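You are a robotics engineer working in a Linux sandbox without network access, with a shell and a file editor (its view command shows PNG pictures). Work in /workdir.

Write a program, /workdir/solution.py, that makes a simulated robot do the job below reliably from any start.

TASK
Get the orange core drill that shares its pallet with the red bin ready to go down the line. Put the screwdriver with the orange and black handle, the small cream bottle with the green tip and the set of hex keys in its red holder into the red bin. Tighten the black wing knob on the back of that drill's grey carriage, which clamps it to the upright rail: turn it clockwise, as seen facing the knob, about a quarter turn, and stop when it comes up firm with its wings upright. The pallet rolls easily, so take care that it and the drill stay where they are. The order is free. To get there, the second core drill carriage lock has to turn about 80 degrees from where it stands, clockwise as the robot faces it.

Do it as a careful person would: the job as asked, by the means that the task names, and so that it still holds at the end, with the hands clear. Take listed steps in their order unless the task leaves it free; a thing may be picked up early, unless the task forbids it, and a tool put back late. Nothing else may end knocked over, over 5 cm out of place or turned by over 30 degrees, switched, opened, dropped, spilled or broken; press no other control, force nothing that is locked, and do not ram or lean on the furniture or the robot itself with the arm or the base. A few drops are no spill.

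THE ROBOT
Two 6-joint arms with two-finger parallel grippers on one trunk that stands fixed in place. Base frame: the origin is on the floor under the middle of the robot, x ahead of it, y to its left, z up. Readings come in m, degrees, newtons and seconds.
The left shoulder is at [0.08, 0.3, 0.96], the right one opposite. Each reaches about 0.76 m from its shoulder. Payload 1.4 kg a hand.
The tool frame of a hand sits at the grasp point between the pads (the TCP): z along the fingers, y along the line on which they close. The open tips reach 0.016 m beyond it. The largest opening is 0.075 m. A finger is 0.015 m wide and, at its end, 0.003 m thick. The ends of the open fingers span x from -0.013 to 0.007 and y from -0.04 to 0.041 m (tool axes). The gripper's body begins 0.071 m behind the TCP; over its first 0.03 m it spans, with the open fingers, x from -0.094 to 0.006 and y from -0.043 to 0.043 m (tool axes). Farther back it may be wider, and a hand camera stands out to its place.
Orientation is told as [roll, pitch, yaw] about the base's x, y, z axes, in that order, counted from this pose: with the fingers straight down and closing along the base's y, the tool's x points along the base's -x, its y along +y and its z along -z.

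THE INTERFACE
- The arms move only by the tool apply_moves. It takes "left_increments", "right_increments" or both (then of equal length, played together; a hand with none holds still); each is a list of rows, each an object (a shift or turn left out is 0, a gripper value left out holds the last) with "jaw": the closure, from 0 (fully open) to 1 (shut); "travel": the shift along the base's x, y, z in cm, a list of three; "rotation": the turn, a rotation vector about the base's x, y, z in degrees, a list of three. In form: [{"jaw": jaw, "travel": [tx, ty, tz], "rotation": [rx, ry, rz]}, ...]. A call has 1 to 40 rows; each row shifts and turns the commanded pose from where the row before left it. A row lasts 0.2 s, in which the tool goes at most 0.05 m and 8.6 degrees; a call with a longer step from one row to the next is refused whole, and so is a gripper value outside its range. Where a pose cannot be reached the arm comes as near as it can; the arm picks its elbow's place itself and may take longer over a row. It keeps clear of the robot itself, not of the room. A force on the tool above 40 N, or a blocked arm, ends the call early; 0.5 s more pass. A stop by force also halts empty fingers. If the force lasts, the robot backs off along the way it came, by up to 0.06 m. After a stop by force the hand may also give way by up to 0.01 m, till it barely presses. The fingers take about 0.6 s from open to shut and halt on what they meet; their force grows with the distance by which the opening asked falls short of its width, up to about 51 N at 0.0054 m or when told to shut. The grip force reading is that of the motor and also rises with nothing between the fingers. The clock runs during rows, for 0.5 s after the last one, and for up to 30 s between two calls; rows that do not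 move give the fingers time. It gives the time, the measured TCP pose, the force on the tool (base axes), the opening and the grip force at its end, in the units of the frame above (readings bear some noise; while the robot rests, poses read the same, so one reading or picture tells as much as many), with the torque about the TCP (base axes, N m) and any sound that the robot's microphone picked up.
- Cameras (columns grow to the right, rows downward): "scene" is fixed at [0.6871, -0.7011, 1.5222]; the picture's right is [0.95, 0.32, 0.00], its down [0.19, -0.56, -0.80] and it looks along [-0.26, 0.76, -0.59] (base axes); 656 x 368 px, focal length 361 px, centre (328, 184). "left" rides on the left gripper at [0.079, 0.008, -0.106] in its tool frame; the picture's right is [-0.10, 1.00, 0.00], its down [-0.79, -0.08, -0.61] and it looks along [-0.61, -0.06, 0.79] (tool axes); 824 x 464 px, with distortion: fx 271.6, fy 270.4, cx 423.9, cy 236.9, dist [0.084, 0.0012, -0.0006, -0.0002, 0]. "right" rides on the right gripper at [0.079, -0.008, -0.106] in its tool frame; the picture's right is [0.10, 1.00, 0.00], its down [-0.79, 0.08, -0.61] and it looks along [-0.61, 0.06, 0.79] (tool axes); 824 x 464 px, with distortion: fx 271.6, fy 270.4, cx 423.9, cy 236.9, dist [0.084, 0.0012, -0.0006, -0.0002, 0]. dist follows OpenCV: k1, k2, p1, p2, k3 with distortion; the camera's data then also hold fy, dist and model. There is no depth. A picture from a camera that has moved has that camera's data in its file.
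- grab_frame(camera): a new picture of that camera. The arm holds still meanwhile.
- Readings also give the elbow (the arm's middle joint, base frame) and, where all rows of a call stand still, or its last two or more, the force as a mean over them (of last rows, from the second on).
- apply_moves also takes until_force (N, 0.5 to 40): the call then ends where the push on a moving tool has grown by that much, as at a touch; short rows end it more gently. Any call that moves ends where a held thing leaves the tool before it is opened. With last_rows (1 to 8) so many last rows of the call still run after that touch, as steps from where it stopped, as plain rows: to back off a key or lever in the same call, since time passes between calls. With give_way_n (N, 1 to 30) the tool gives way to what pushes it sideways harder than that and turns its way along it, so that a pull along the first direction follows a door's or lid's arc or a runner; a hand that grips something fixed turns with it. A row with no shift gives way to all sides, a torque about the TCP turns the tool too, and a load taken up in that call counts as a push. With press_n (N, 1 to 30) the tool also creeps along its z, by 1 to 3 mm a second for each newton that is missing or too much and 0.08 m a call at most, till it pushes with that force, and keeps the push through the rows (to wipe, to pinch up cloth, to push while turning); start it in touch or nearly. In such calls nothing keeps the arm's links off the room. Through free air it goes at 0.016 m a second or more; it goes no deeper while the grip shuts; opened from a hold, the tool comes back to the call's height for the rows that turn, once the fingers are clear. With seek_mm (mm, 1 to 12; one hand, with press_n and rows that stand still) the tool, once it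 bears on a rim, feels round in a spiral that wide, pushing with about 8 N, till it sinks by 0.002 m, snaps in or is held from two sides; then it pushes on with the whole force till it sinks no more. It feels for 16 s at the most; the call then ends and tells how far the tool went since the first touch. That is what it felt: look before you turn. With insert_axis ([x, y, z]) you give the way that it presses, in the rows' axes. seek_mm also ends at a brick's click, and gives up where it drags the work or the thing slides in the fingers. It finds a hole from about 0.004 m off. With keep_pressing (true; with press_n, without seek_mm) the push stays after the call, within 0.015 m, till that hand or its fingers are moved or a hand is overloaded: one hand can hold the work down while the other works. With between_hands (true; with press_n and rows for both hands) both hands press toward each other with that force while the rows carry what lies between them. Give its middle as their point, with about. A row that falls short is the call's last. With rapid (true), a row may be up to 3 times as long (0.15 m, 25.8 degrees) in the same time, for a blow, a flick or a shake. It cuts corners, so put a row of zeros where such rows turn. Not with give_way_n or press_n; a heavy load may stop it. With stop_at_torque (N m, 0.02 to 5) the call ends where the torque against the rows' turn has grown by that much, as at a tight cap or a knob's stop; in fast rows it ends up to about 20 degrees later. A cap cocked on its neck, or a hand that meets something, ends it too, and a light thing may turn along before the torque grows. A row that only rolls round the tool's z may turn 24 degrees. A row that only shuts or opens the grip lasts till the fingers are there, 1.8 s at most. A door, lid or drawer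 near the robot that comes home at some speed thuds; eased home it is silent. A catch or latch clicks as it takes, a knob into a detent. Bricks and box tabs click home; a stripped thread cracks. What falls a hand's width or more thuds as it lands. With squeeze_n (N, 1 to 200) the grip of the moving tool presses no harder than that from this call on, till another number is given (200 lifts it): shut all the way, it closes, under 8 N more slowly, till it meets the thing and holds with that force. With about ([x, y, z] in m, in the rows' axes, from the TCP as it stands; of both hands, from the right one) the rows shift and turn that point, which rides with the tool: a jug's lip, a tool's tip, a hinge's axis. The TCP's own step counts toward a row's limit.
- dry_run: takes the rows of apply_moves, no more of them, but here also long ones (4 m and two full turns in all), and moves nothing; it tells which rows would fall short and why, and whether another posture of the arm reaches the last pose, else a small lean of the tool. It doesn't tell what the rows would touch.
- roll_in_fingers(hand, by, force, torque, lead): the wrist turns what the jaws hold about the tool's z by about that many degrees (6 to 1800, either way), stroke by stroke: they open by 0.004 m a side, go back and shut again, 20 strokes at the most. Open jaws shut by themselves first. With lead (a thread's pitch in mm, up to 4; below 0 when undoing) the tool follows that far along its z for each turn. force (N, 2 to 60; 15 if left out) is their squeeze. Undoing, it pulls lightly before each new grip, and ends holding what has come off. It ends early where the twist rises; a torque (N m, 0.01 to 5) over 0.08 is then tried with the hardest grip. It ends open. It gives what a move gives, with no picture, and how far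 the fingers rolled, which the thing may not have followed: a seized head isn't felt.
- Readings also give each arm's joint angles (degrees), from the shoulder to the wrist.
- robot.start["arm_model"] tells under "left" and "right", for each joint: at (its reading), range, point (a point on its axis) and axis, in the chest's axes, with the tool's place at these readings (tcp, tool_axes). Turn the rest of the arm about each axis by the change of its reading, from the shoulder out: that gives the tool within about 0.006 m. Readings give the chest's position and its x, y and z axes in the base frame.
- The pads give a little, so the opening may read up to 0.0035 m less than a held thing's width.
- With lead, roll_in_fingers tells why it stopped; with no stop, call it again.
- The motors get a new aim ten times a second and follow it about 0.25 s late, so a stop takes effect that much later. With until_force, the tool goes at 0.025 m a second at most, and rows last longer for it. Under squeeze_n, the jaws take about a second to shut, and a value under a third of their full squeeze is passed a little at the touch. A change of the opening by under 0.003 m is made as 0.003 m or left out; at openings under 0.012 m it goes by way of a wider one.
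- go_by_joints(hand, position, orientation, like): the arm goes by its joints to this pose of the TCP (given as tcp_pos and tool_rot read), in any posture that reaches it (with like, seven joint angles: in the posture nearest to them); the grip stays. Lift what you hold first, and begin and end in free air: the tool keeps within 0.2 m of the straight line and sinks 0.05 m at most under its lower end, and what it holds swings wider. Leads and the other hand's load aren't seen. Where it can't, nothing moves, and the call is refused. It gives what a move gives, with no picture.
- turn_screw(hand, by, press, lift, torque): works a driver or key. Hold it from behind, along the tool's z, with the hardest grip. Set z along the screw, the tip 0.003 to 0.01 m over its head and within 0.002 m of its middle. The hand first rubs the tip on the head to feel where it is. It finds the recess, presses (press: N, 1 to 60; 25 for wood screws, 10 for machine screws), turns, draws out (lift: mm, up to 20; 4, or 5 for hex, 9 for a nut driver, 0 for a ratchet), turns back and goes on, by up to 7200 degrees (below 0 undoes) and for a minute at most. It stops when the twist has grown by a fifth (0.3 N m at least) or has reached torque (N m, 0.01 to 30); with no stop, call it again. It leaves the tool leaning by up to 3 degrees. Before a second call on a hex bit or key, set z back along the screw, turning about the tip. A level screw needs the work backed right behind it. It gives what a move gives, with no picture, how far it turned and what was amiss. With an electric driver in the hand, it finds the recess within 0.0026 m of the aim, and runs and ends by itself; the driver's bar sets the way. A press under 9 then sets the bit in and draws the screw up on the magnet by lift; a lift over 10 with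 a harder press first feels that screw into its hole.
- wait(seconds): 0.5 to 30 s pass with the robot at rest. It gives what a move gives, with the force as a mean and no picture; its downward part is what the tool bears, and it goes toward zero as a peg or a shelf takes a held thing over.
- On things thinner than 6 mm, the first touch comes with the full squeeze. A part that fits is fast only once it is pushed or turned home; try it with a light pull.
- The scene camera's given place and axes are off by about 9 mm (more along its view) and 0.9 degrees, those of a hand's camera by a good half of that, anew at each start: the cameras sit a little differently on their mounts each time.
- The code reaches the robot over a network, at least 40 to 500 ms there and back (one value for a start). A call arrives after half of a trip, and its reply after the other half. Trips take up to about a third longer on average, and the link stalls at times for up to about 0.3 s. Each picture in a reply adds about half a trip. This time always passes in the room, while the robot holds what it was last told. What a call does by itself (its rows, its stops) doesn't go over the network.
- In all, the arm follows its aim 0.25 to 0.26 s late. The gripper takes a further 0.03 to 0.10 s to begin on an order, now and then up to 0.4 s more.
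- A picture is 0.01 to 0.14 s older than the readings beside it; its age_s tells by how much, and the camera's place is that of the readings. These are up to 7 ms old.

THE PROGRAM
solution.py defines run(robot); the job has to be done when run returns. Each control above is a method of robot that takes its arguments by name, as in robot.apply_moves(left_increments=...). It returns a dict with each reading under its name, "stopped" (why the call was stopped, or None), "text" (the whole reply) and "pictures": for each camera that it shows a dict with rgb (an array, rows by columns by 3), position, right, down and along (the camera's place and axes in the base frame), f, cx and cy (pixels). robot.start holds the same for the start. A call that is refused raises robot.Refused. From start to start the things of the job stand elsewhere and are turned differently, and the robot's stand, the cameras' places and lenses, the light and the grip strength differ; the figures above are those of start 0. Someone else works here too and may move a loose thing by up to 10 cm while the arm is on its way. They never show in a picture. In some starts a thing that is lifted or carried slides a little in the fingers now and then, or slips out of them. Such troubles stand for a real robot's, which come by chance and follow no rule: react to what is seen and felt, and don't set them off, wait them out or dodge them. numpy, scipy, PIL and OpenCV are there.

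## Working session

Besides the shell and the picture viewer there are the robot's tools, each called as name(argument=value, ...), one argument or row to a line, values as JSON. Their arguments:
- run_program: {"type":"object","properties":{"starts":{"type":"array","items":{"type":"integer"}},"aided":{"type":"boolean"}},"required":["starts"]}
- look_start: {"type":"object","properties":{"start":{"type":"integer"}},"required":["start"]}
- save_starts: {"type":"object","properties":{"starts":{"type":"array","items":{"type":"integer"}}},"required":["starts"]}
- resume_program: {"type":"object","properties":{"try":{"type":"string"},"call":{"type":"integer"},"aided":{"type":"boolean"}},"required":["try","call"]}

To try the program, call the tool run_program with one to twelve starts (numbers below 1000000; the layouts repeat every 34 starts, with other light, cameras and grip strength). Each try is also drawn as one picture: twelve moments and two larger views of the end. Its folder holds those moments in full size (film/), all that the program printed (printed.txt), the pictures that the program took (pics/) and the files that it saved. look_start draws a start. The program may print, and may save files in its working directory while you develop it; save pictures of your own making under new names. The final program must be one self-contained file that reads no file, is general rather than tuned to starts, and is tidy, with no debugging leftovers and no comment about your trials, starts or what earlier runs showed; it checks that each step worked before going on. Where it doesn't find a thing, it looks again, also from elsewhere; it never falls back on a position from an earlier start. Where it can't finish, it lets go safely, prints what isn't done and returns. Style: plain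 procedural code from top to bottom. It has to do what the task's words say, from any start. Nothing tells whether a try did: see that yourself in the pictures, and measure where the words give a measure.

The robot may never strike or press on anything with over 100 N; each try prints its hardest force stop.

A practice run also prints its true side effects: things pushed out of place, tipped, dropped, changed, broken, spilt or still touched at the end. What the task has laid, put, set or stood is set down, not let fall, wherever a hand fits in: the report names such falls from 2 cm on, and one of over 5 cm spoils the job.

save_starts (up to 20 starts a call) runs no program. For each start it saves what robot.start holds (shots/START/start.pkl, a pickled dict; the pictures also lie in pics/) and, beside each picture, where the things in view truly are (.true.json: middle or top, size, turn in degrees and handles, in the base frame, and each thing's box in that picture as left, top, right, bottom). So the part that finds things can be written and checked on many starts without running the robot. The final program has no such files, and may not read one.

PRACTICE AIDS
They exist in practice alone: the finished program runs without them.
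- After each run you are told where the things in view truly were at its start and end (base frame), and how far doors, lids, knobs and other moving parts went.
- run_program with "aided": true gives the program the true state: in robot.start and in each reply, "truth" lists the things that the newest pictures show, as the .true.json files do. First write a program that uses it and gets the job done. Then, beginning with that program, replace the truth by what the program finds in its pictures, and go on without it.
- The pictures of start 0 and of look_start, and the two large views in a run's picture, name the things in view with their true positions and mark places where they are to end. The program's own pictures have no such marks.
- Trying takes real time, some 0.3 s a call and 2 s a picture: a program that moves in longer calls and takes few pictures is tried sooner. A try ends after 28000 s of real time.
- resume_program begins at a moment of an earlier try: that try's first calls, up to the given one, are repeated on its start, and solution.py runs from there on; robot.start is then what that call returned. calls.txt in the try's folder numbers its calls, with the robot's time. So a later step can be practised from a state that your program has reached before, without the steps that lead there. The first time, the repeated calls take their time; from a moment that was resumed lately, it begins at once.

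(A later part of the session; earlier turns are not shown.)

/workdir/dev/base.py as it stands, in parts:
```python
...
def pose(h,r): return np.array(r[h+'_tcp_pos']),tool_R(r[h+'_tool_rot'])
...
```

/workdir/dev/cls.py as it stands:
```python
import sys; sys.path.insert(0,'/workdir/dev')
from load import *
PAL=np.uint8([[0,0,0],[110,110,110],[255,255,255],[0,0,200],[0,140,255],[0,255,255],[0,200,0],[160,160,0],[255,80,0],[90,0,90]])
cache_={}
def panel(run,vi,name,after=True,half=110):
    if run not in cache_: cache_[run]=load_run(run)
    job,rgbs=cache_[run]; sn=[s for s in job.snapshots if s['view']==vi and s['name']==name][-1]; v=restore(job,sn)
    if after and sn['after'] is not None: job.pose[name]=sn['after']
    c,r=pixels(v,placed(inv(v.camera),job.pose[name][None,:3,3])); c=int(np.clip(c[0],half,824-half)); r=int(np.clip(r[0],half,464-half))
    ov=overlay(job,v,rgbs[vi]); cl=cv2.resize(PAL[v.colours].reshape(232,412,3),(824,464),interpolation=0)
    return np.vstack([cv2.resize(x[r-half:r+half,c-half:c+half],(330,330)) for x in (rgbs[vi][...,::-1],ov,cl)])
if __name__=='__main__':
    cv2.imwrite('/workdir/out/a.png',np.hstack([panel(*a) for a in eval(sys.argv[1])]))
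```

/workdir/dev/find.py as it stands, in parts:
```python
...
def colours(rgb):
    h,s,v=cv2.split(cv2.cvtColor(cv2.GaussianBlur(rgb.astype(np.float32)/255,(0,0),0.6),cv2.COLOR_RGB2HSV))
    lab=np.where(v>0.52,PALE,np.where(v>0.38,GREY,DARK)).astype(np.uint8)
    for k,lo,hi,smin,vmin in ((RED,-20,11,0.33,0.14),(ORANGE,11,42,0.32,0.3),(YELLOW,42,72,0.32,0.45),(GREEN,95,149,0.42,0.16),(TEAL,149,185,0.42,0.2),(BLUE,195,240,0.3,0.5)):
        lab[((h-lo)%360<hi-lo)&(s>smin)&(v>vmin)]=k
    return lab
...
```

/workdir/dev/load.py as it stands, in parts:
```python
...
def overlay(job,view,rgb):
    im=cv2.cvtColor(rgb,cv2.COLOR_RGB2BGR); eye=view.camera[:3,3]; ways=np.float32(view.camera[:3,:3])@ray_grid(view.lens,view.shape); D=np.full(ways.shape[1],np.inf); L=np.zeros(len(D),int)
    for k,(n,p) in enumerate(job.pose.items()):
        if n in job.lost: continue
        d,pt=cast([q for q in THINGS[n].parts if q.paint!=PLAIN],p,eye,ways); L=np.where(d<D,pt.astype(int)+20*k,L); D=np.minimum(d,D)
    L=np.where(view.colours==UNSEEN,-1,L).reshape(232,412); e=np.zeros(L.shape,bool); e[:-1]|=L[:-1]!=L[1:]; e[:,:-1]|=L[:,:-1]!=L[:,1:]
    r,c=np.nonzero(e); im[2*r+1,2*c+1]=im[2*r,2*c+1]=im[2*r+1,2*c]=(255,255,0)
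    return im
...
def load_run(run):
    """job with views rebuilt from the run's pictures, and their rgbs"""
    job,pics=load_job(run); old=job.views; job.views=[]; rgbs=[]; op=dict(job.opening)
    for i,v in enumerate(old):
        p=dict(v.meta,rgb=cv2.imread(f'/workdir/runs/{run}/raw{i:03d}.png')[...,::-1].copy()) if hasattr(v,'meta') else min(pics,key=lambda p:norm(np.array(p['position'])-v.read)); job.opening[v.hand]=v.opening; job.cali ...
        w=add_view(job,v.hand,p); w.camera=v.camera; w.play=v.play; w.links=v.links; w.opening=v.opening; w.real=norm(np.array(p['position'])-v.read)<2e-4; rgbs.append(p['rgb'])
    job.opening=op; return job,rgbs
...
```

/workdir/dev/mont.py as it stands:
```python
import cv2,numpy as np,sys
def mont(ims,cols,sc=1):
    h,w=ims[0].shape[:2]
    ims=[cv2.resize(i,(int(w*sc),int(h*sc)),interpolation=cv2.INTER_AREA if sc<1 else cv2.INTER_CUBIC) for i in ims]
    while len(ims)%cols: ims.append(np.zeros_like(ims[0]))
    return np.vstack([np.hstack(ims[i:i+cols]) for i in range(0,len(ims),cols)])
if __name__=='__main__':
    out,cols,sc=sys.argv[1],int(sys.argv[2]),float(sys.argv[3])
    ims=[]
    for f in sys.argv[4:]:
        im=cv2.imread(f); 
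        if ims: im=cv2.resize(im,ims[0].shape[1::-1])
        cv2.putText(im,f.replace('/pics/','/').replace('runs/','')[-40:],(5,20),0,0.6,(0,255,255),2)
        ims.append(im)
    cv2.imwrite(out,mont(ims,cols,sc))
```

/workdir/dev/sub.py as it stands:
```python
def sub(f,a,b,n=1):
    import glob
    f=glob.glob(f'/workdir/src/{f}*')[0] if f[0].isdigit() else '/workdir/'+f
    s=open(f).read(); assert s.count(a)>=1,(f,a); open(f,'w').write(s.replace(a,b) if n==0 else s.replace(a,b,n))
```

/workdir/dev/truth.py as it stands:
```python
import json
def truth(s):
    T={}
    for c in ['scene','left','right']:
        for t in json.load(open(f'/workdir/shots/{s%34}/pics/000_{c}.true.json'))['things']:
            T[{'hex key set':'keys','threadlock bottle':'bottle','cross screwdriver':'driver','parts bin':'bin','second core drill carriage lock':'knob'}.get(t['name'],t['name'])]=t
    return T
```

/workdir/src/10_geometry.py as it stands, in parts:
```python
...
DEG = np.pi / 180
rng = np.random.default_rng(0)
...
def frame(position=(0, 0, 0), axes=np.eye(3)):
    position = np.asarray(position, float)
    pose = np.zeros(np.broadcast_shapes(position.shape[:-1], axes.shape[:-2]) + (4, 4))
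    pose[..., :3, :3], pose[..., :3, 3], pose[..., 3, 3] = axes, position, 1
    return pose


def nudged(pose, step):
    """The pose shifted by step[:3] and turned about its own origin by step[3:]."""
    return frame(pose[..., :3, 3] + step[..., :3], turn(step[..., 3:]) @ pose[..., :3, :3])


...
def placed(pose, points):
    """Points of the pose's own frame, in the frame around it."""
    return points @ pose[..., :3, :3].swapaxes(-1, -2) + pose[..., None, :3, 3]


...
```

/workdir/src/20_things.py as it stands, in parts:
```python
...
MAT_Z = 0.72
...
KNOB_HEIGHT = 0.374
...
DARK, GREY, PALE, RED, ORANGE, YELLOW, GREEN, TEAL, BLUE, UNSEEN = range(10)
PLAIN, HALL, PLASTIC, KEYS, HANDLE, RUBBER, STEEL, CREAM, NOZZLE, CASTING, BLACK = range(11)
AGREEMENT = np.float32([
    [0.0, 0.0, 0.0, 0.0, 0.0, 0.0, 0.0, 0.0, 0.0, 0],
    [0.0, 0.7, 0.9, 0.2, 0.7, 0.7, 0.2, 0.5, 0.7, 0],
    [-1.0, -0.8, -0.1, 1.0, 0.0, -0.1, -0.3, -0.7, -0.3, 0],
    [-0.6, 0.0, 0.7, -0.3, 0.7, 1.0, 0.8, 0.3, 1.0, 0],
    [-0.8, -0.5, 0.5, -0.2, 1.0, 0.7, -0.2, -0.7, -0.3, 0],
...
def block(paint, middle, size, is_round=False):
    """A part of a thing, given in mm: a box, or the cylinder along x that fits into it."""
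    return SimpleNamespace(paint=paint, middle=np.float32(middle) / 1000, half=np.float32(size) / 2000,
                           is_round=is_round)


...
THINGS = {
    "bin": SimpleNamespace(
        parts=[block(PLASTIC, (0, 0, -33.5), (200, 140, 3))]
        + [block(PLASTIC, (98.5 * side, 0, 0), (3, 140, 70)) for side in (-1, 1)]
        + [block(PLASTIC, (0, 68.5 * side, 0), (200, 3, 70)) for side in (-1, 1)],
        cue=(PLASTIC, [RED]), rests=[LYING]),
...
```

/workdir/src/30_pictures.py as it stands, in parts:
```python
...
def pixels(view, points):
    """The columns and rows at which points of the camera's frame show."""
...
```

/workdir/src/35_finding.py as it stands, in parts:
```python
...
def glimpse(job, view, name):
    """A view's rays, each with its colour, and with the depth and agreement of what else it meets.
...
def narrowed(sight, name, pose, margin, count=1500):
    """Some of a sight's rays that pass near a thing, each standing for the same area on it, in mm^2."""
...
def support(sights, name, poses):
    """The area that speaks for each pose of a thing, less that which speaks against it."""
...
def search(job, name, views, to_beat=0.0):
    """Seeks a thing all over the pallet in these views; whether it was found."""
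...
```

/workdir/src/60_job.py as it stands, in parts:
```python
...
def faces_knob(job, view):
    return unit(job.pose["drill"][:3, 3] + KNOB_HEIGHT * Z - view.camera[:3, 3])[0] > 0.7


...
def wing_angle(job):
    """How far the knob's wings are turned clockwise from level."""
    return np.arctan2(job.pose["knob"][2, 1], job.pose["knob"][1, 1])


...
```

View /workdir/runs/013_start5/survey.jpg

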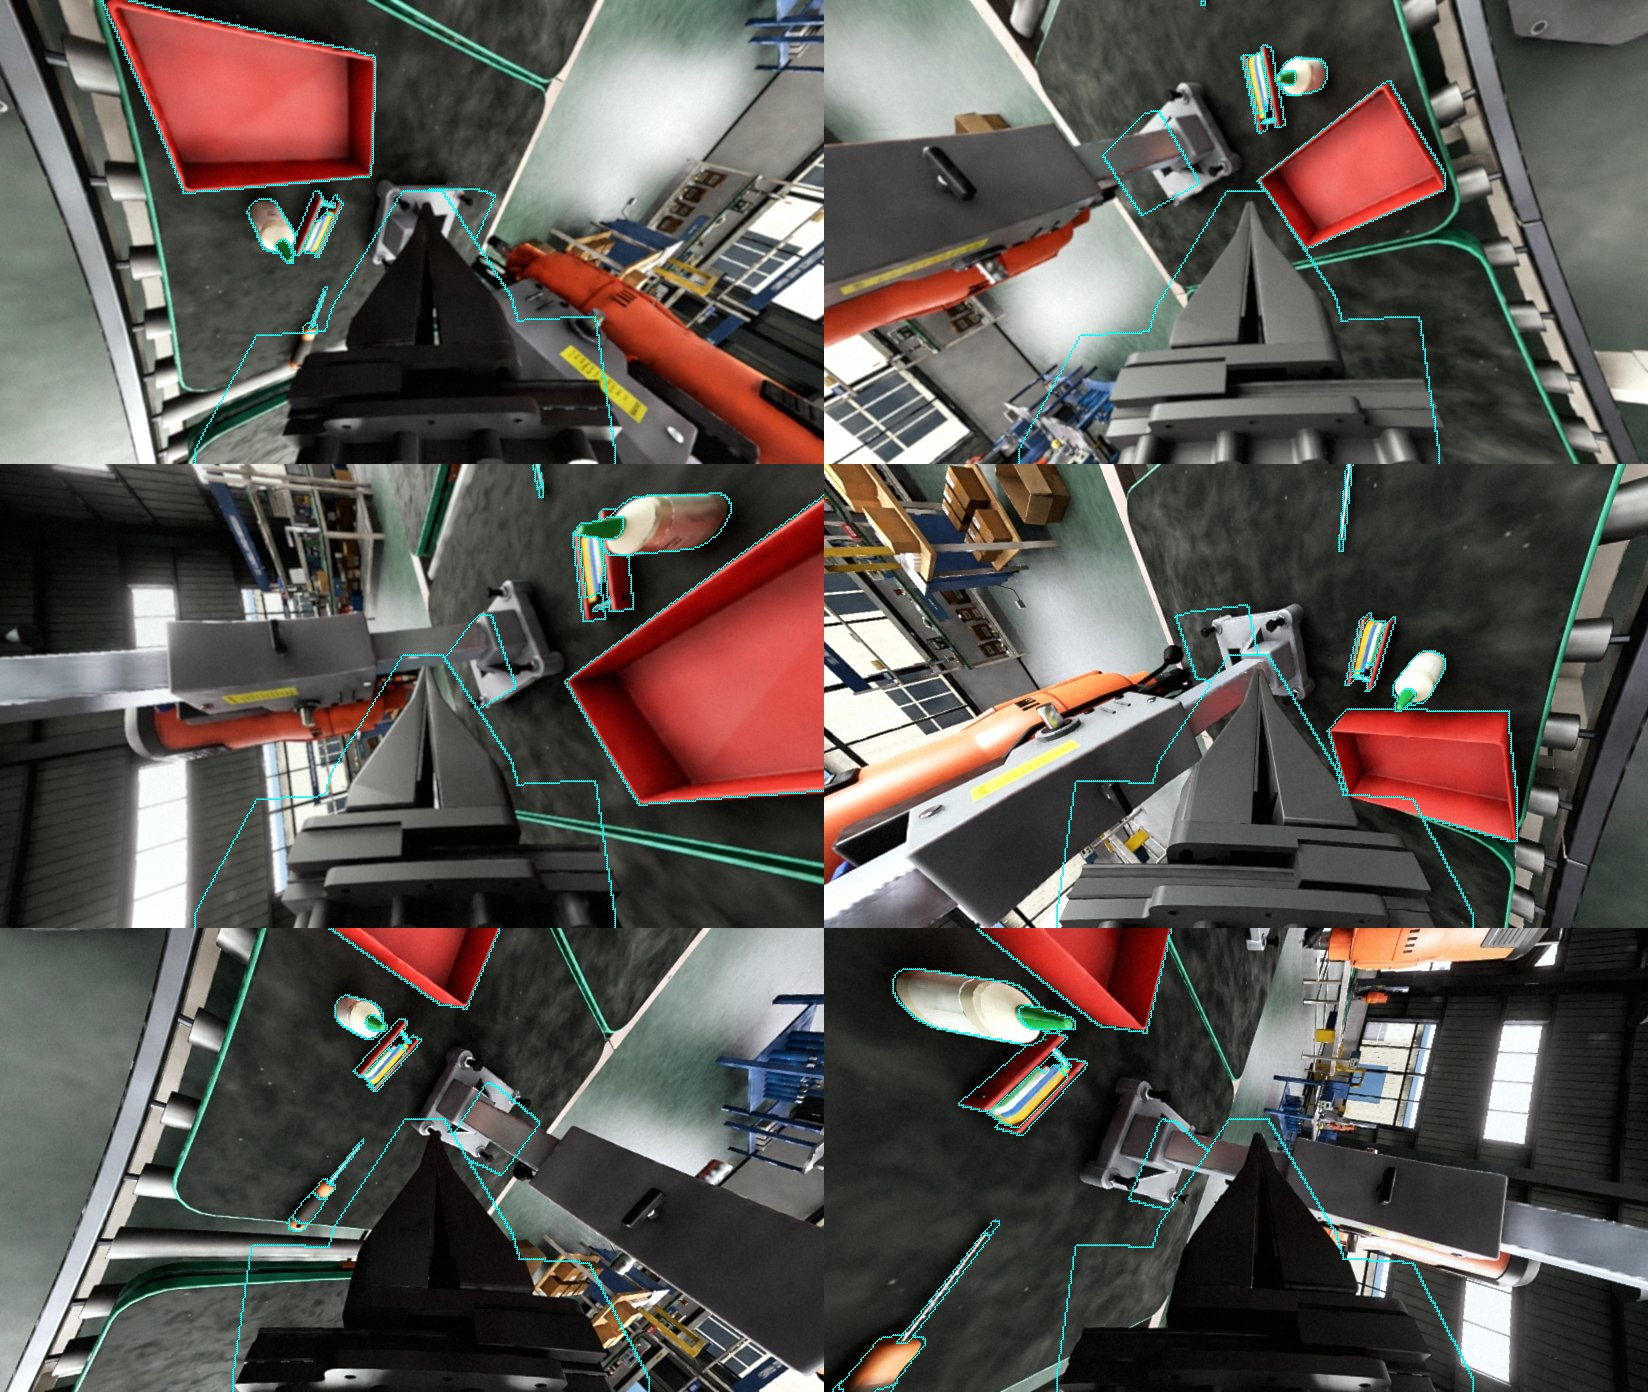

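```bash
cd /workdir; cat > dev/drill.py <<'E'
import sys; sys.path.insert(0,'/workdir/dev')
from load import *
for run in sys.argv[1:]:
    job,rgbs=load_run(run); sn=job.snapshots[0]; T=sn['truth']
    k=T['knob']['centre'] if 'knob' in T else None
    job.pose={'bin':sn['pose']['bin']}; job.lost=set(THINGS)-{'bin'}; job.held=None
    off=sn['pose']['bin'][:2,3]-T['bin']['centre'][:2]
    views=job.views[:16]; sights=[glimpse(job,v,'drill') for v in views]
    true=frame([k[0]+off[0],k[1]+off[1],MAT_Z])
    out=[]
    for dx in np.arange(-0.06,0.16,0.02):
        p=frame(dx*X)@true
        near=[narrowed(s,'drill',p,0.006,400) for s in sights]
        out.append(support(near,'drill',p)/1000)
    t=time.time(); res=[]
    for i in range(4):
        job.lost.add('drill'); search(job,'drill',views); res.append(((job.pose['drill']-true)[:2,3]*1000).round())
    print(run,np.round(k,3),np.round(out).astype(int),res,f'{(time.time()-t)/4:.1f}s')
E
OMP_NUM_THREADS=1 python dev/drill.py 013_start5 010_start16 013_start1 013_start3
```

```text
013_start5 [ 0.65 -0.04  1.09] [-16  -3  13  29  42  39  39  41  44  48  49] [array([ 97., -23.]), array([106., -24.]), array([131., -20.]), array([118., -28.])] 1.8s
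010_start16 [0.65 0.01 1.09] [ 39  52  75 109 120 101  87  81  71  65  60] [array([11., -4.]), array([12., -2.]), array([13., -3.]), array([13., -1.])] 2.0s
013_start1 [ 0.6  -0.04  1.09] [ 7 22 48 78 89 81 70 65 60 55 51] [array([16., -2.]), array([20., -2.]), array([17., -1.]), array([21., -1.])] 2.0s
013_start3 [ 0.7  -0.09  1.09] [24 25 29 35 37 31 28 30 36 34 35] [array([105.,   8.]), array([105.,   8.]), array([105.,   8.]), array([105.,   8.])] 1.8s
```

```bash
cd /workdir; cat > dev/drill2.py <<'E'
import sys; sys.path.insert(0,'/workdir/dev')
from load import *
from cls import PAL
ims=[]
for run,vs in (('013_start5',(3,6,13)),('013_start3',(3,6,13))):
    job,rgbs=load_run(run); sn=job.snapshots[0]; T=sn['truth']
    k=T['knob']['centre']; off=sn['pose']['bin'][:2,3]-T['bin']['centre'][:2]
    job.pose={'drill':frame([k[0]+off[0],k[1]+off[1],MAT_Z])}; job.lost=set()
    row=[];row2=[]
    for vi in vs:
        v=job.views[vi]; c,r=pixels(v,placed(inv(v.camera),placed(job.pose['drill'],np.array([[0.1,0,0.02]])))); h=110
        c=int(np.clip(c[0],h,824-h)); r=int(np.clip(r[0],h,464-h))
        row.append(cv2.resize(overlay(job,v,rgbs[vi])[r-h:r+h,c-h:c+h],(300,300)))
        row2.append(cv2.resize(cv2.resize(PAL[v.colours].reshape(232,412,3),(824,464),interpolation=0)[r-h:r+h,c-h:c+h],(300,300)))
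    ims.append(np.vstack([np.hstack(row),np.hstack(row2)]))
cv2.imwrite('out/a.png',np.hstack(ims))
E
OMP_NUM_THREADS=1 python dev/drill2.py
```

```text
(no output)
```

View /workdir/out/a.png

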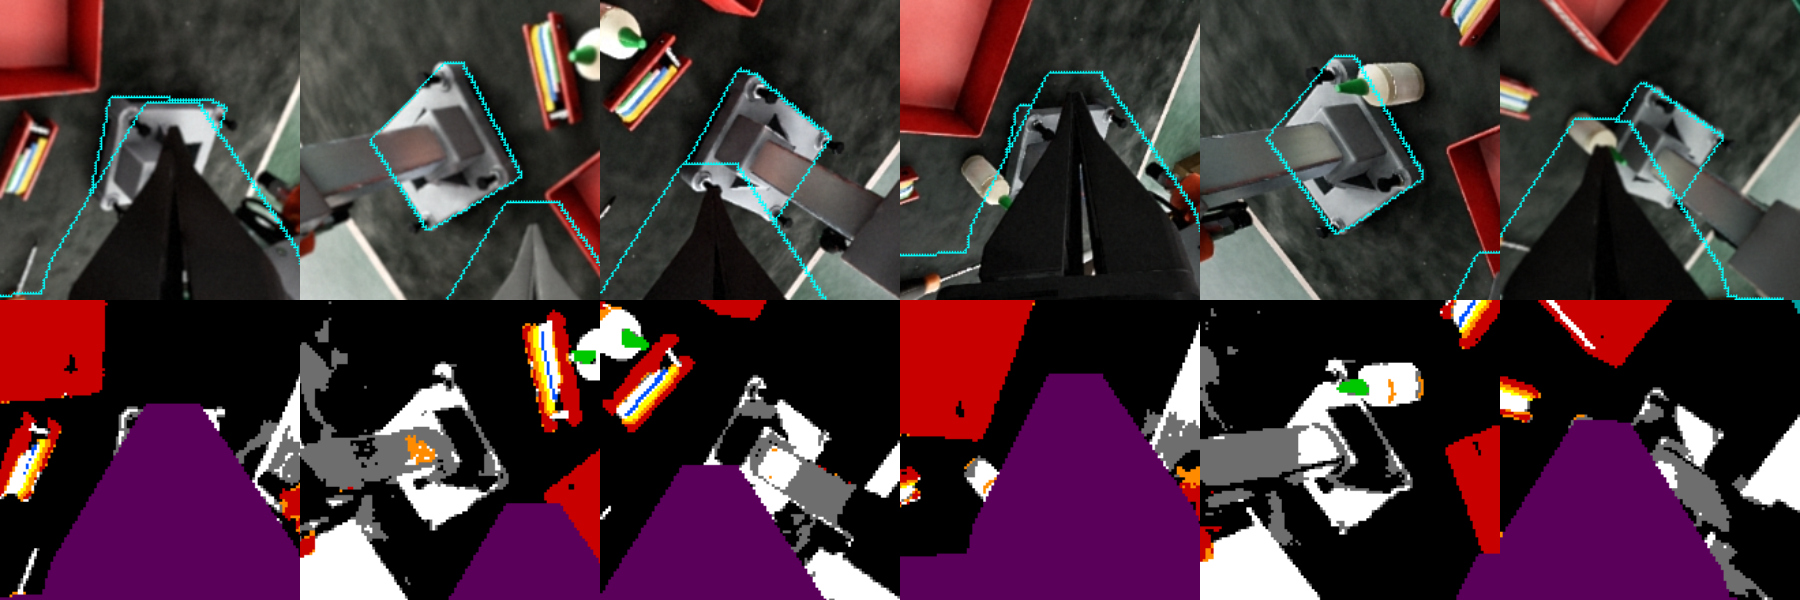

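```bash
cd /workdir; cat > dev/mosaic.py <<'E'
import sys; sys.path.insert(0,'/workdir/dev')
from load import *
ims=[]
for run in sys.argv[1:]:
    job,rgbs=load_run(run); sn=job.snapshots[0]; T=sn['truth']
    k=T['knob']['centre']; off=sn['pose']['bin'][:2,3]-T['bin']['centre'][:2]
    G=np.stack(np.meshgrid(k[0]+off[0]+np.arange(0.4,-0.4,-0.0015),k[1]+off[1]+np.arange(0.45,-0.45,-0.0015),MAT_Z,indexing='ij'),-1)[:,:,0]
    st=[]
    for v,rgb in list(zip(job.views,rgbs))[:16]:
        P=placed(inv(v.camera),G); c,r=np.float32(pixels(v,P)); ok=(P[...,2]>0.05)&(c>0)&(c<823)&(r>0)&(r<463)
        ok&=cv2.remap(np.uint8(v.colours.reshape(232,412)!=UNSEEN),c/2,r/2,0)>0
        im=np.float32(cv2.remap(rgb,c,r,1)); im[~ok]=np.nan; st.append(im)
    m=np.uint8(np.nan_to_num(np.nanmedian(st,0)))[...,::-1].copy()
    for x in np.arange(-0.3,0.31,0.1):
        for y in np.arange(-0.4,0.41,0.1): cv2.circle(m,(int((0.45-y)/0.0015),int((0.4-x)/0.0015)),2+2*(abs(x)+abs(y)<0.01),(0,255,255),-1)
    ims.append(m)
cv2.imwrite('out/a.png',np.hstack(ims))
E
OMP_NUM_THREADS=1 python dev/mosaic.py 013_start5 013_start3 013_start1 2>/dev/null
```

```text
(no output)
```

View /workdir/out/a.png

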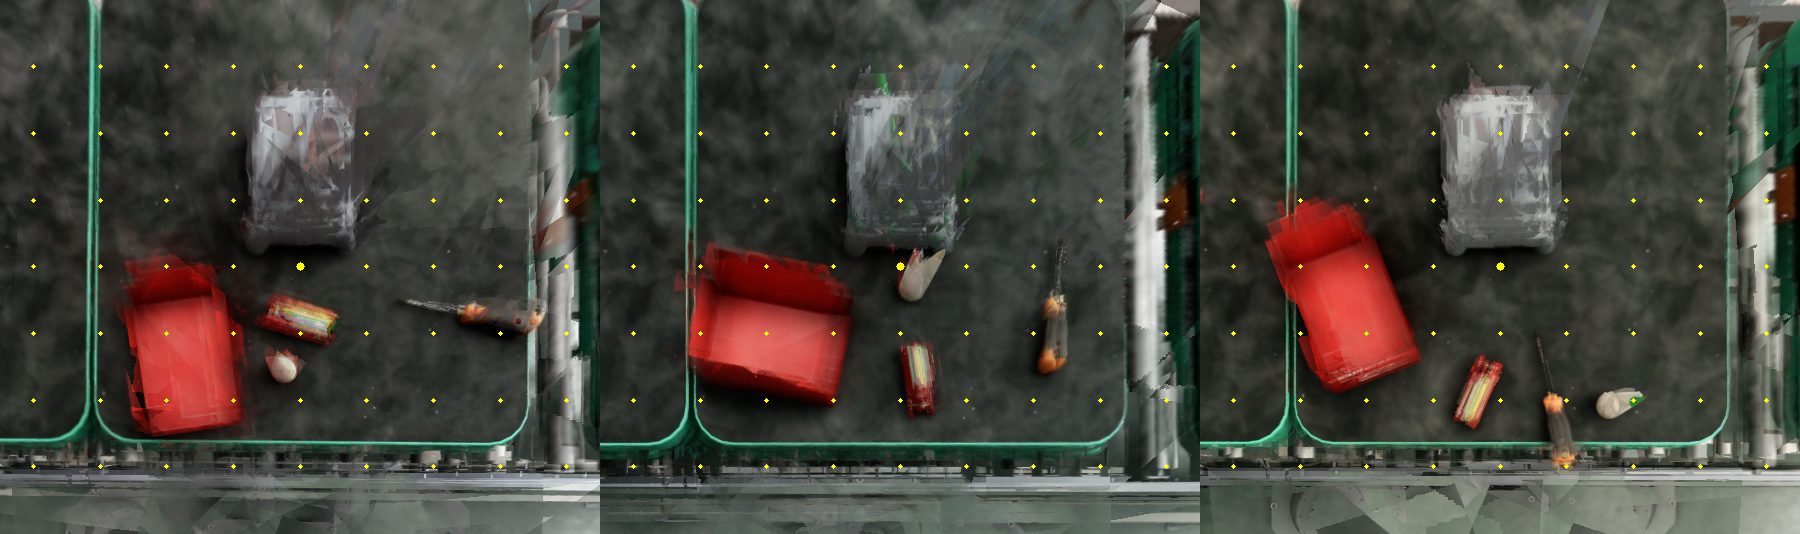

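```bash
cd /workdir; cat > dev/drill3.py <<'E'
import sys; sys.path.insert(0,'/workdir/dev')
import load
from load import *
load.AGREEMENT=AG=np.vstack([AGREEMENT,np.float32([[0.1,-0.5,-1,0,0,0,0,0,0,0]])]); MAT=11
old=THINGS['drill'].parts
body=old[3:]
V={'old':old,
 'top':[block(PLAIN,(118,0,19),(192,158,36)),block(CASTING,(118,0,37),(192,158,2)),block(PLAIN,(58,0,64),(62,62,52)),old[2]]+body,
 'top+rail':[block(PLAIN,(118,0,19),(192,158,36)),block(CASTING,(118,0,37),(192,158,2)),block(PLAIN,(58,0,64),(62,62,52)),block(CASTING,(58,0,185),(47,51,190)),old[2]]+body,
}
V['top+rail+skirt']=V['top+rail']+[block(MAT,(60,0,0),(260,280,1))]
V['top+skirt']=V['top']+[block(MAT,(60,0,0),(260,280,1))]
for run in sys.argv[1:]:
    job,rgbs=load_run(run); sn=job.snapshots[0]; T=sn['truth']
    k=T['knob']['centre']
    job.pose={'bin':sn['pose']['bin']}; job.lost=set(THINGS)-{'bin'}; job.held=None
    off=sn['pose']['bin'][:2,3]-T['bin']['centre'][:2]
    views=job.views[:16]; sights=[glimpse(job,v,'drill') for v in views]
    true=frame([k[0]+off[0],k[1]+off[1],MAT_Z]); print(run)
    for nm,parts in V.items():
        THINGS['drill'].parts=parts; out=[]
        for dx in np.arange(-0.06,0.18,0.02):
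            p=frame(dx*X)@true
            near=[narrowed(s,'drill',p,0.006,400) for s in sights]
            out.append(support(near,'drill',p)/1000)
        print(f'  {nm:15s}',np.round(out).astype(int))
E
OMP_NUM_THREADS=1 python dev/drill3.py 013_start5 010_start16 013_start1 013_start3 013_start7 013_start6
```

```text
013_start5
  old             [-16  -3  13  29  42  39  39  41  44  48  49  46]
  top             [17 25 39 53 40 28 23 19 15 13 12  9]
  top+rail        [20 36 54 76 58 46 32 22 11  3 -1 -6]
  top+rail+skirt  [ -3  30  61 100  83  62  41  20  -1 -21 -28 -40]
  top+skirt       [ -3  20  41  72  65  47  29  13   0 -13 -16 -28]
010_start16
  old             [ 39  52  75 109 120 101  87  81  71  65  60  54]
  top             [41 42 54 63 52 40 29 23 17 12 10  7]
  top+rail        [ 71  79  98 108  90  68  48  30  17   9   2   0]
  top+rail+skirt  [ 57  66  89 109  88  56  11 -24 -57 -74 -78 -81]
  top+skirt       [ 27  27  44  64  53  20  -7 -30 -57 -70 -70 -71]
013_start1
  old             [ 7 22 48 78 89 81 70 65 60 55 51 44]
  top             [35 40 49 65 48 36 28 21 14 10  9  7]
  top+rail        [ 48  66  81 102  83  61  42  23  10   3  -3  -6]
  top+rail+skirt  [ 82 102 122 137 107  69  28 -16 -41 -58 -68 -71]
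  top+skirt       [ 67  74  86 100  76  43  11 -13 -41 -49 -55 -57]
013_start3
  old             [24 25 29 35 37 31 28 30 36 34 35 34]
  top             [22 26 36 44 29 19 15 10  9  7  4  2]
  top+rail        [ 18  28  42  52  35  23  14   3  -4 -10 -15 -20]
  top+rail+skirt  [  6  26  39  53  26   9  -4 -15 -25 -38 -43 -55]
  top+skirt       [  7  20  28  40  24   4  -1  -4 -11 -20 -24 -31]
013_start7
  old             [ 57  67  88 113 121 103  90  79  71  62  55  48]
  top             [39 42 53 56 46 34 26 18 13  7  4  2]
  top+rail        [63 68 82 87 72 51 32 20  7 -1 -6 -9]
  top+rail+skirt  [ 47  50  65  75  55  26  -5 -33 -66 -80 -81 -87]
  top+skirt       [ 20  20  33  42  36  10 -16 -36 -59 -72 -74 -73]
013_start6
  old             [ 60  68  86 116 116  99  88  81  73  66  57  49]
  top             [51 48 57 62 48 35 26 20 16 11  9  7]
  top+rail        [ 75  82 101 110  92  64  42  26  12   1  -2  -4]
  top+rail+skirt  [102  97 103 104  70  28  -6 -33 -75 -90 -84 -91]
  top+skirt       [ 77  62  57  54  27  -4 -27 -45 -67 -73 -77 -80]
```

```bash
cd /workdir; cp -r src old/src4; python - <<'E'
import sys; sys.path.insert(0,'/workdir/dev')
from sub import sub
sub('20','''        parts=[block(CASTING, (118, 0, 20), (192, 158, 36)), block(CASTING, (58, 0, 64), (62, 62, 52)),
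               block(PLAIN, (58, 0, 450), (46, 50, 720)), block(PLAIN, (92, 12, 374), (140, 110, 190)),
               block(PLAIN, (230, 0, 400), (220, 160, 480))]''','''        parts=[block(PLAIN, (118, 0, 18), (192, 158, 36)), block(CASTING, (118, 0, 37), (192, 158, 2)),
               block(PLAIN, (58, 0, 64), (62, 62, 52)), block(CASTING, (58, 0, 185), (46, 50, 190)),
               block(PLAIN, (58, 0, 640), (46, 50, 340)), block(PLAIN, (92, 12, 374), (140, 110, 190)),
               block(PLAIN, (230, 0, 400), (220, 160, 480))]''')
sub('35','[0.012, 0.008, 0.004, 10 * DEG, 0, 0]','[0.02, 0.01, 0.004, 10 * DEG, 0, 0]')
E
cat > dev/drill.py <<'E'
import sys; sys.path.insert(0,'/workdir/dev')
from load import *
for run in sys.argv[1:]:
    try: job,rgbs=load_run(run); sn=job.snapshots[0]; T=sn['truth']; k=T['knob']['centre']
    except Exception as e: print(run,'skip'); continue
    off=sn['pose']['bin'][:2,3]-T['bin']['centre'][:2]
    views=job.views[:16]; true=frame([k[0]+off[0],k[1]+off[1],MAT_Z]); res=[]
    for i in range(3):
        job.pose={'bin':sn['pose']['bin']}; job.lost=set(THINGS)-{'bin'}; job.held=None
        if not search(job,'drill',views): res.append('no drill'); continue
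        s=str(((job.pose['drill']-true)[:2,3]*1000).round().astype(int))
        ok=search(job,'knob',[v for v in views if faces_knob(job,v)])
        res.append(s+(str(((job.pose['knob']-true)[:3,3]*1000-[0,0,374]).round().astype(int))+f'{np.degrees(wing_angle(job)):.0f}' if ok else 'NO KNOB'))
    print(run,'   '.join(res))
E
export OMP_NUM_THREADS=1; (python dev/drill.py 010_start12 010_start16 011_start10 011_start17 011_start2 011_start21 011_start30 011_start9 > out/d1.txt &  python dev/drill.py 013_start1 013_start17 013_start3 013_start4 013_start5 013_start6 013_start7 013_start9 > out/d2.txt; wait); cat out/d1.txt out/d2.txt
```

```text
010_start12 [-1  2]NO KNOB   [-4  5][-1  4 -1]-2   [-9  4][-1  3  0]1
010_start16 [-4 -2][-3 -1  0]1   [-4 -2][-2 -1  0]0   [-1  1][-3 -1  0]-1
011_start10 [0 6][-1  2 -1]-1   [ 0 -3][ 2  2 -1]1   [3 0][ 0  3 -1]0
011_start17 [0 5][ 2  0 -1]-0   [-3  3]NO KNOB   [-2  0][ 2  0 -1]-0
011_start2 [-1  4][-1  1 -2]2   [0 2][-2  1 -3]-0   [0 3][-2  2 -2]-2
011_start21 [-1  7][-1  2 -1]1   [-4  3][-2  3 -2]1   [-2  4][-1  3 -2]5
011_start30 [-7  3][ 0 -3  0]-1   [-4  6]NO KNOB   [-1  4][ 0 -3  0]-0
011_start9 [-2  1][-1  1 -2]1   [-3  4][ 0  1 -2]1   [-3  5][-1  1 -2]-1
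013_start1 [-3  0][-3  1 -1]-0   [-3  5][-3  1 -1]0   [-1  3][-3 -1 -1]0
013_start17 [2 0][ 1 -1 -1]-1   [ 0 -1][ 2  0 -1]1   [-2  4][ 1 -1 -1]-0
013_start3 [-4  2][-4  0 -3]-2   [-3  2][-4  0 -3]-1   [-4  7][-5  1 -3]-1
013_start4 [-3 -3][-4 -1 -1]3   [-3  2][-8  1 -3]4   [-3  2][-3 -1 -1]-1
013_start5 [0 0][-3 -2 -2]-0   [ 0 -1][-6 -1 -3]0   [0 1][-3  0 -2]1
013_start6 [-5  4][-6 -1 -1]2   [-15   3][-4 -1 -1]-1   [-4  1][-4  0 -1]1
013_start7 [-16   6][-2  2 -2]-3   [-10   7][-1  2 -2]-1   [-12   4][-2  2 -2]0
013_start9 [-2  2][ 0  0 -1]2   [0 2][ 0  0 -1]-1   [-1  3][-1  1 -1]2
```

```bash
cd /workdir; cat > dev/knob1.py <<'E'
import sys; sys.path.insert(0,'/workdir/dev')
import load
from load import *
_j=load.judge; LOG=[]
def judge_(s,n,p):
    r=_j(s,n,p); LOG.append((p,r,support(s,n,p))); return r
load.judge=judge_
for run in sys.argv[1:]:
    job,rgbs=load_run(run); sn=job.snapshots[0]; T=sn['truth']; k=T['knob']['centre']
    off=sn['pose']['bin'][:2,3]-T['bin']['centre'][:2]
    views=job.views[:16]; true=frame([k[0]+off[0],k[1]+off[1],MAT_Z]); print(run)
    for i in range(5):
        job.pose={'bin':sn['pose']['bin'],'drill':frame(np.r_[rng.normal(size=2)*[0.008,0.004],0])@true}; job.lost=set(THINGS)-{'bin','drill'}; job.held=None; LOG.clear()
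        ok=search(job,'knob',[v for v in views if faces_knob(job,v)])
        print('  ',ok,' | '.join(f"{((p-true)[:3,3]*1000-[0,0,374]).round().astype(int)} a{r.agreement:.2f} s{s:.0f}" for p,r,s in LOG))
E
export OMP_NUM_THREADS=1; (python dev/knob1.py 010_start12 011_start17 > out/d1.txt &  python dev/knob1.py 011_start30 013_start5 > out/d2.txt; wait); cat out/d1.txt out/d2.txt
```

```text
010_start12
   True [ 0  3 -1] a0.63 s1805
   True [ 0  3 -1] a0.59 s1670
   True [-1  3  0] a0.53 s1583
   True [ 1  3 -1] a0.61 s1779
   True [ 0  3 -1] a0.64 s1866
011_start17
   True [ 1  0 -1] a0.57 s1669
   True [ 2  1 -1] a0.53 s1579
   True [ 2  0 -1] a0.53 s1538
   True [ 1  0 -1] a0.63 s1878
   True [ 1  0 -1] a0.53 s1531
011_start30
   False [ -5 -19  18] a-1.00 s-91
   True [ 0 -3  0] a0.67 s1680
   True [ 0 -3  0] a0.65 s1617
   True [ 0 -3  0] a0.64 s1610
   False [ -9 -42 -15] a-1.00 s-43
013_start5
   True [-3  0 -1] a0.49 s1356
   True [-2  0 -2] a0.46 s1313
   True [-3  0 -2] a0.52 s1409
   True [-3  0 -2] a0.47 s1336
   True [-3 -1 -2] a0.49 s1378
```

```bash
cd /workdir; python - <<'E'
import sys; sys.path.insert(0,'/workdir/dev')
from sub import sub
sub('35','''        steps = rng.normal(size=(count, 6)) * [0.02, 0.01, 0.004, 10 * DEG, 0, 0]
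        return job.pose["drill"] @ nudged(frame(KNOB_HEIGHT * Z), steps)''','''        expected = job.pose.get("knob", job.pose["drill"] @ frame(KNOB_HEIGHT * Z))
        return nudged(expected, rng.normal(size=(3 * count, 6)) * [0.012, 0.007, 0.003, 15 * DEG, 0, 0])''')
E
export OMP_NUM_THREADS=1; (python dev/drill.py 010_start12 010_start16 011_start10 011_start17 011_start2 011_start21 011_start30 011_start9 > out/d1.txt &  python dev/drill.py 013_start1 013_start17 013_start3 013_start4 013_start5 013_start6 013_start7 013_start9 > out/d2.txt; wait); cat out/d1.txt out/d2.txt | grep -c "NO KNOB"; cat out/d1.txt out/d2.txt | head -3; grep -n -A32 "PLAN.*bottle" runs/013_start4/log.txt | cut -c1-230 | head -70
```

```text
5
010_start12 [-1  2][-1  4 -1]-3   [-9  3][-1  3 -1]-1   [-7  2][-1  3  0]-1
010_start16 [-7  2][-2  0  0]2   [-5 -2]NO KNOB   [-4 -3][-2 -1  0]-2
011_start10 [3 1][ 0  3 -1]-1   [-2  0][ 0  3 -1]-0   [-4  6][-1  2  0]0
81:[  239] PLAN call 120 bottle left bin=True cost 3.3 tilt 62 open 75 spot [523.8 226.2 787. ] drop 2
82-[  244]   jaw left 75 -> 74.7
83-[  247] look 31 left links 6 play 0.7: bin -6,4,0 -0.1 | knob -8,1,3 -0.5 | bott -10,3,0 | hex  -6,3,-11 0.2 | scre -11,1,-3 2.2 
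84-[  247] SETBACK call 123 the place of the bottle has changed
85:[  247] PLAN call 123 bottle left bin=True cost 2.6 tilt 57 open 74 spot [524.  226.7 787. ] drop 2
86-[  247]   jaw left 74 -> 74.7
87-[  252] look 32 left links 4 play 0.8: bin -6,4,0 -0.1 | knob -8,1,3 -0.5 | bott -10,4,0 | hex  -6,3,-11 0.2 | scre -11,1,-3 2.2 
88-[  255]   glide left [670.1  32.5 821.3] err [-0.4 -0.4 -1.4] 0.4 F [-0.7, 0.4, 2.8] w 74.7
89-[  255] look 33 left links 1 play 0.7: bin -6,4,0 -0.1 | knob -8,1,3 -0.5 | bott -9,3,0 | hex  -6,3,-11 0.2 | scre -11,1,-3 2.2 
90-[  260]   glide left [671.4  31.3 781.3] err [ 1.   1.4 -0.2] 0.3 F [5.3, -2.9, -2.8] w 74.7
91-[  262]   jaw left 0 -> 37.4
92-[  264]   glide left [672.3  32.4 871.5] err [ 2.9 -2.   3.2] 0.7 F [3.6, -0.6, -2.6] w 37.4
93-[  269] look 34 left links 0 play 0.0: bin -7,5,0 -0.4 | knob -8,1,3 -0.5 | bott 11,-3,-4 | hex  -7,4,-11 -0.1 | scre -11,2,-3 3.6 grip [-8.  15.6 15.1]
94:[  269] PLAN call 134 bottle left bin=True cost 3.5 tilt 57 open 74 spot [503.1 219.2 787. ] drop 2
95-[  275] look 35 left links 0 play 0.0: bin -7,3,0 -0.3 | knob -8,1,3 -0.5 | bott 22,14,3 | hex  -7,2,-11 0.0 | scre -11,0,-3 4.8 grip [-0.7 32.8  6.8]
96:[  275] PLAN call 136 bottle left bin=True cost 2.3 tilt 57 open 74 spot [505.2 216.5 787. ] drop 2
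97-[  281] look 36 left links 1 play 0.4: bin -7,3,0 -0.4 | knob -8,1,3 -0.5 | bott 19,1,8 | hex  -7,2,-11 -0.1 | scre -10,-0,-4 5.2 grip [-3.8 24.6 14.1]
98:[  281] PLAN call 138 bottle left bin=True cost 2.2 tilt 57 open 74 spot [504.6 217.5 787. ] drop 2
99-[  287]   glide left [477.1 220.7 855.1] err [ 2.6 -0.4  3. ] 0.9 F [3.6, 2.0, -1.9] w 37.4
100-[  291]   glide left [477.1 220.7 780.1] err [20.7 -1.  21.8] 6.7 F [-0.9, 0.2, 5.4] w 37.4
101-[  291] SETBACK call 143 something was in the way of the bottle
102-[  296] look 37 left links 2 play 0.2: bin -7,2,0 -0.5 | knob -8,1,3 -0.5 | bott 21,1,4 | hex  -7,2,-11 -0.2 | scre -11,0,-4 5.9 grip [-4.1 25.2 15. ]
103:[  296] PLAN call 146 bottle left bin=True cost 7.4 tilt 57 open 74 spot [605.1 189.3 787. ] drop 2
104-[  302] look 38 left links 2 play 0.4: bin -6,3,0 -1.0 | knob -8,1,3 -0.5 | bott 31,-9,5 | hex  -6,3,-11 -0.7 | scre -11,0,-5 5.1 grip [-16.6  24.4  31.2]
105:[  302] PLAN call 148 bottle left bin=True cost 2.4 tilt 57 open 74 spot [602.7 190.7 787. ] drop 2
106-[  307] look 39 left links 3 play 0.2: bin -7,5,0 -0.7 | knob -8,1,3 -0.5 | bott 32,-13,1 | hex  -6,4,-11 -0.4 | scre -12,2,-5 5.3 grip [-15.4  27.3  31.6]
107:[  307] PLAN call 150 bottle left bin=True cost 1.9 tilt 57 open 74 spot [601.2 192.  787. ] drop 2
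108-[  313]   glide left [563.2 214.9 858.9] err [2.7 0.7 3.5] 0.8 F [4.1, 0.0, -1.2] w 37.4
109-[  315]    TRUTH moved hex keys [15.  6. -2.] tilt 9 
110-[  315]    TRUTH moved screwdriver [ 4. -3.  0.] tilt 22 
111-[  317]    TRUTH moved screwdriver [-8.  4.  0.] tilt 1 
112-[  317]   glide left [563.2 214.9 783.9] err [13.1 -2.5 10. ] 4.6 F [1.7, -0.1, 1.7] w 37.4
113-[  318]    TRUTH moved bottle [-3.  2. -5.] tilt 28 
114-[  318]    TRUTH moved screwdriver [-6.  1.  0.] tilt 1 
115-[  319]    TRUTH moved bottle [-10. -48. -50.] tilt 90 
116-[  319]   jaw left 50 -> 50.3
117-[  320]   glide left [552.6 211.3 804.3] err [ 2.  -2.   0.3] 0.5 F [3.9, 0.0, -1.5] w 50.3
118-[  322]   glide left [554.6 209.2 864.6] err [2.7 0.1 2.1] 0.2 F [-0.6, -0.1, -2.5] w 50.3
119-[  322]   search bottle 1 False
120-[  322] look 40 left links 3 play 0.8: bin -7,4,0 -0.9 | knob -8,1,3 -0.5 | bott 29,16,42 | hex  -22,-5,-8 13.4 | scre -7,-0,-5 5.8 
121-[  329] END bin -7,4,0 -0.9 | knob -8,1,3 -0.5 | bott 29,16,42 | hex  -22,-5,-8 13.4 | scre -7,-0,-5 5.8 real 787 cpu 97 views 41
```

```bash
cd /workdir; sed -i 's/half=110/half=int(os.environ.get("H",110))/' dev/cls.py; H=200 OMP_NUM_THREADS=1 python dev/cls.py "[('013_start4',v,'bottle') for v in (33,34,35,36,38)]"
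```

```text
(no output)
```

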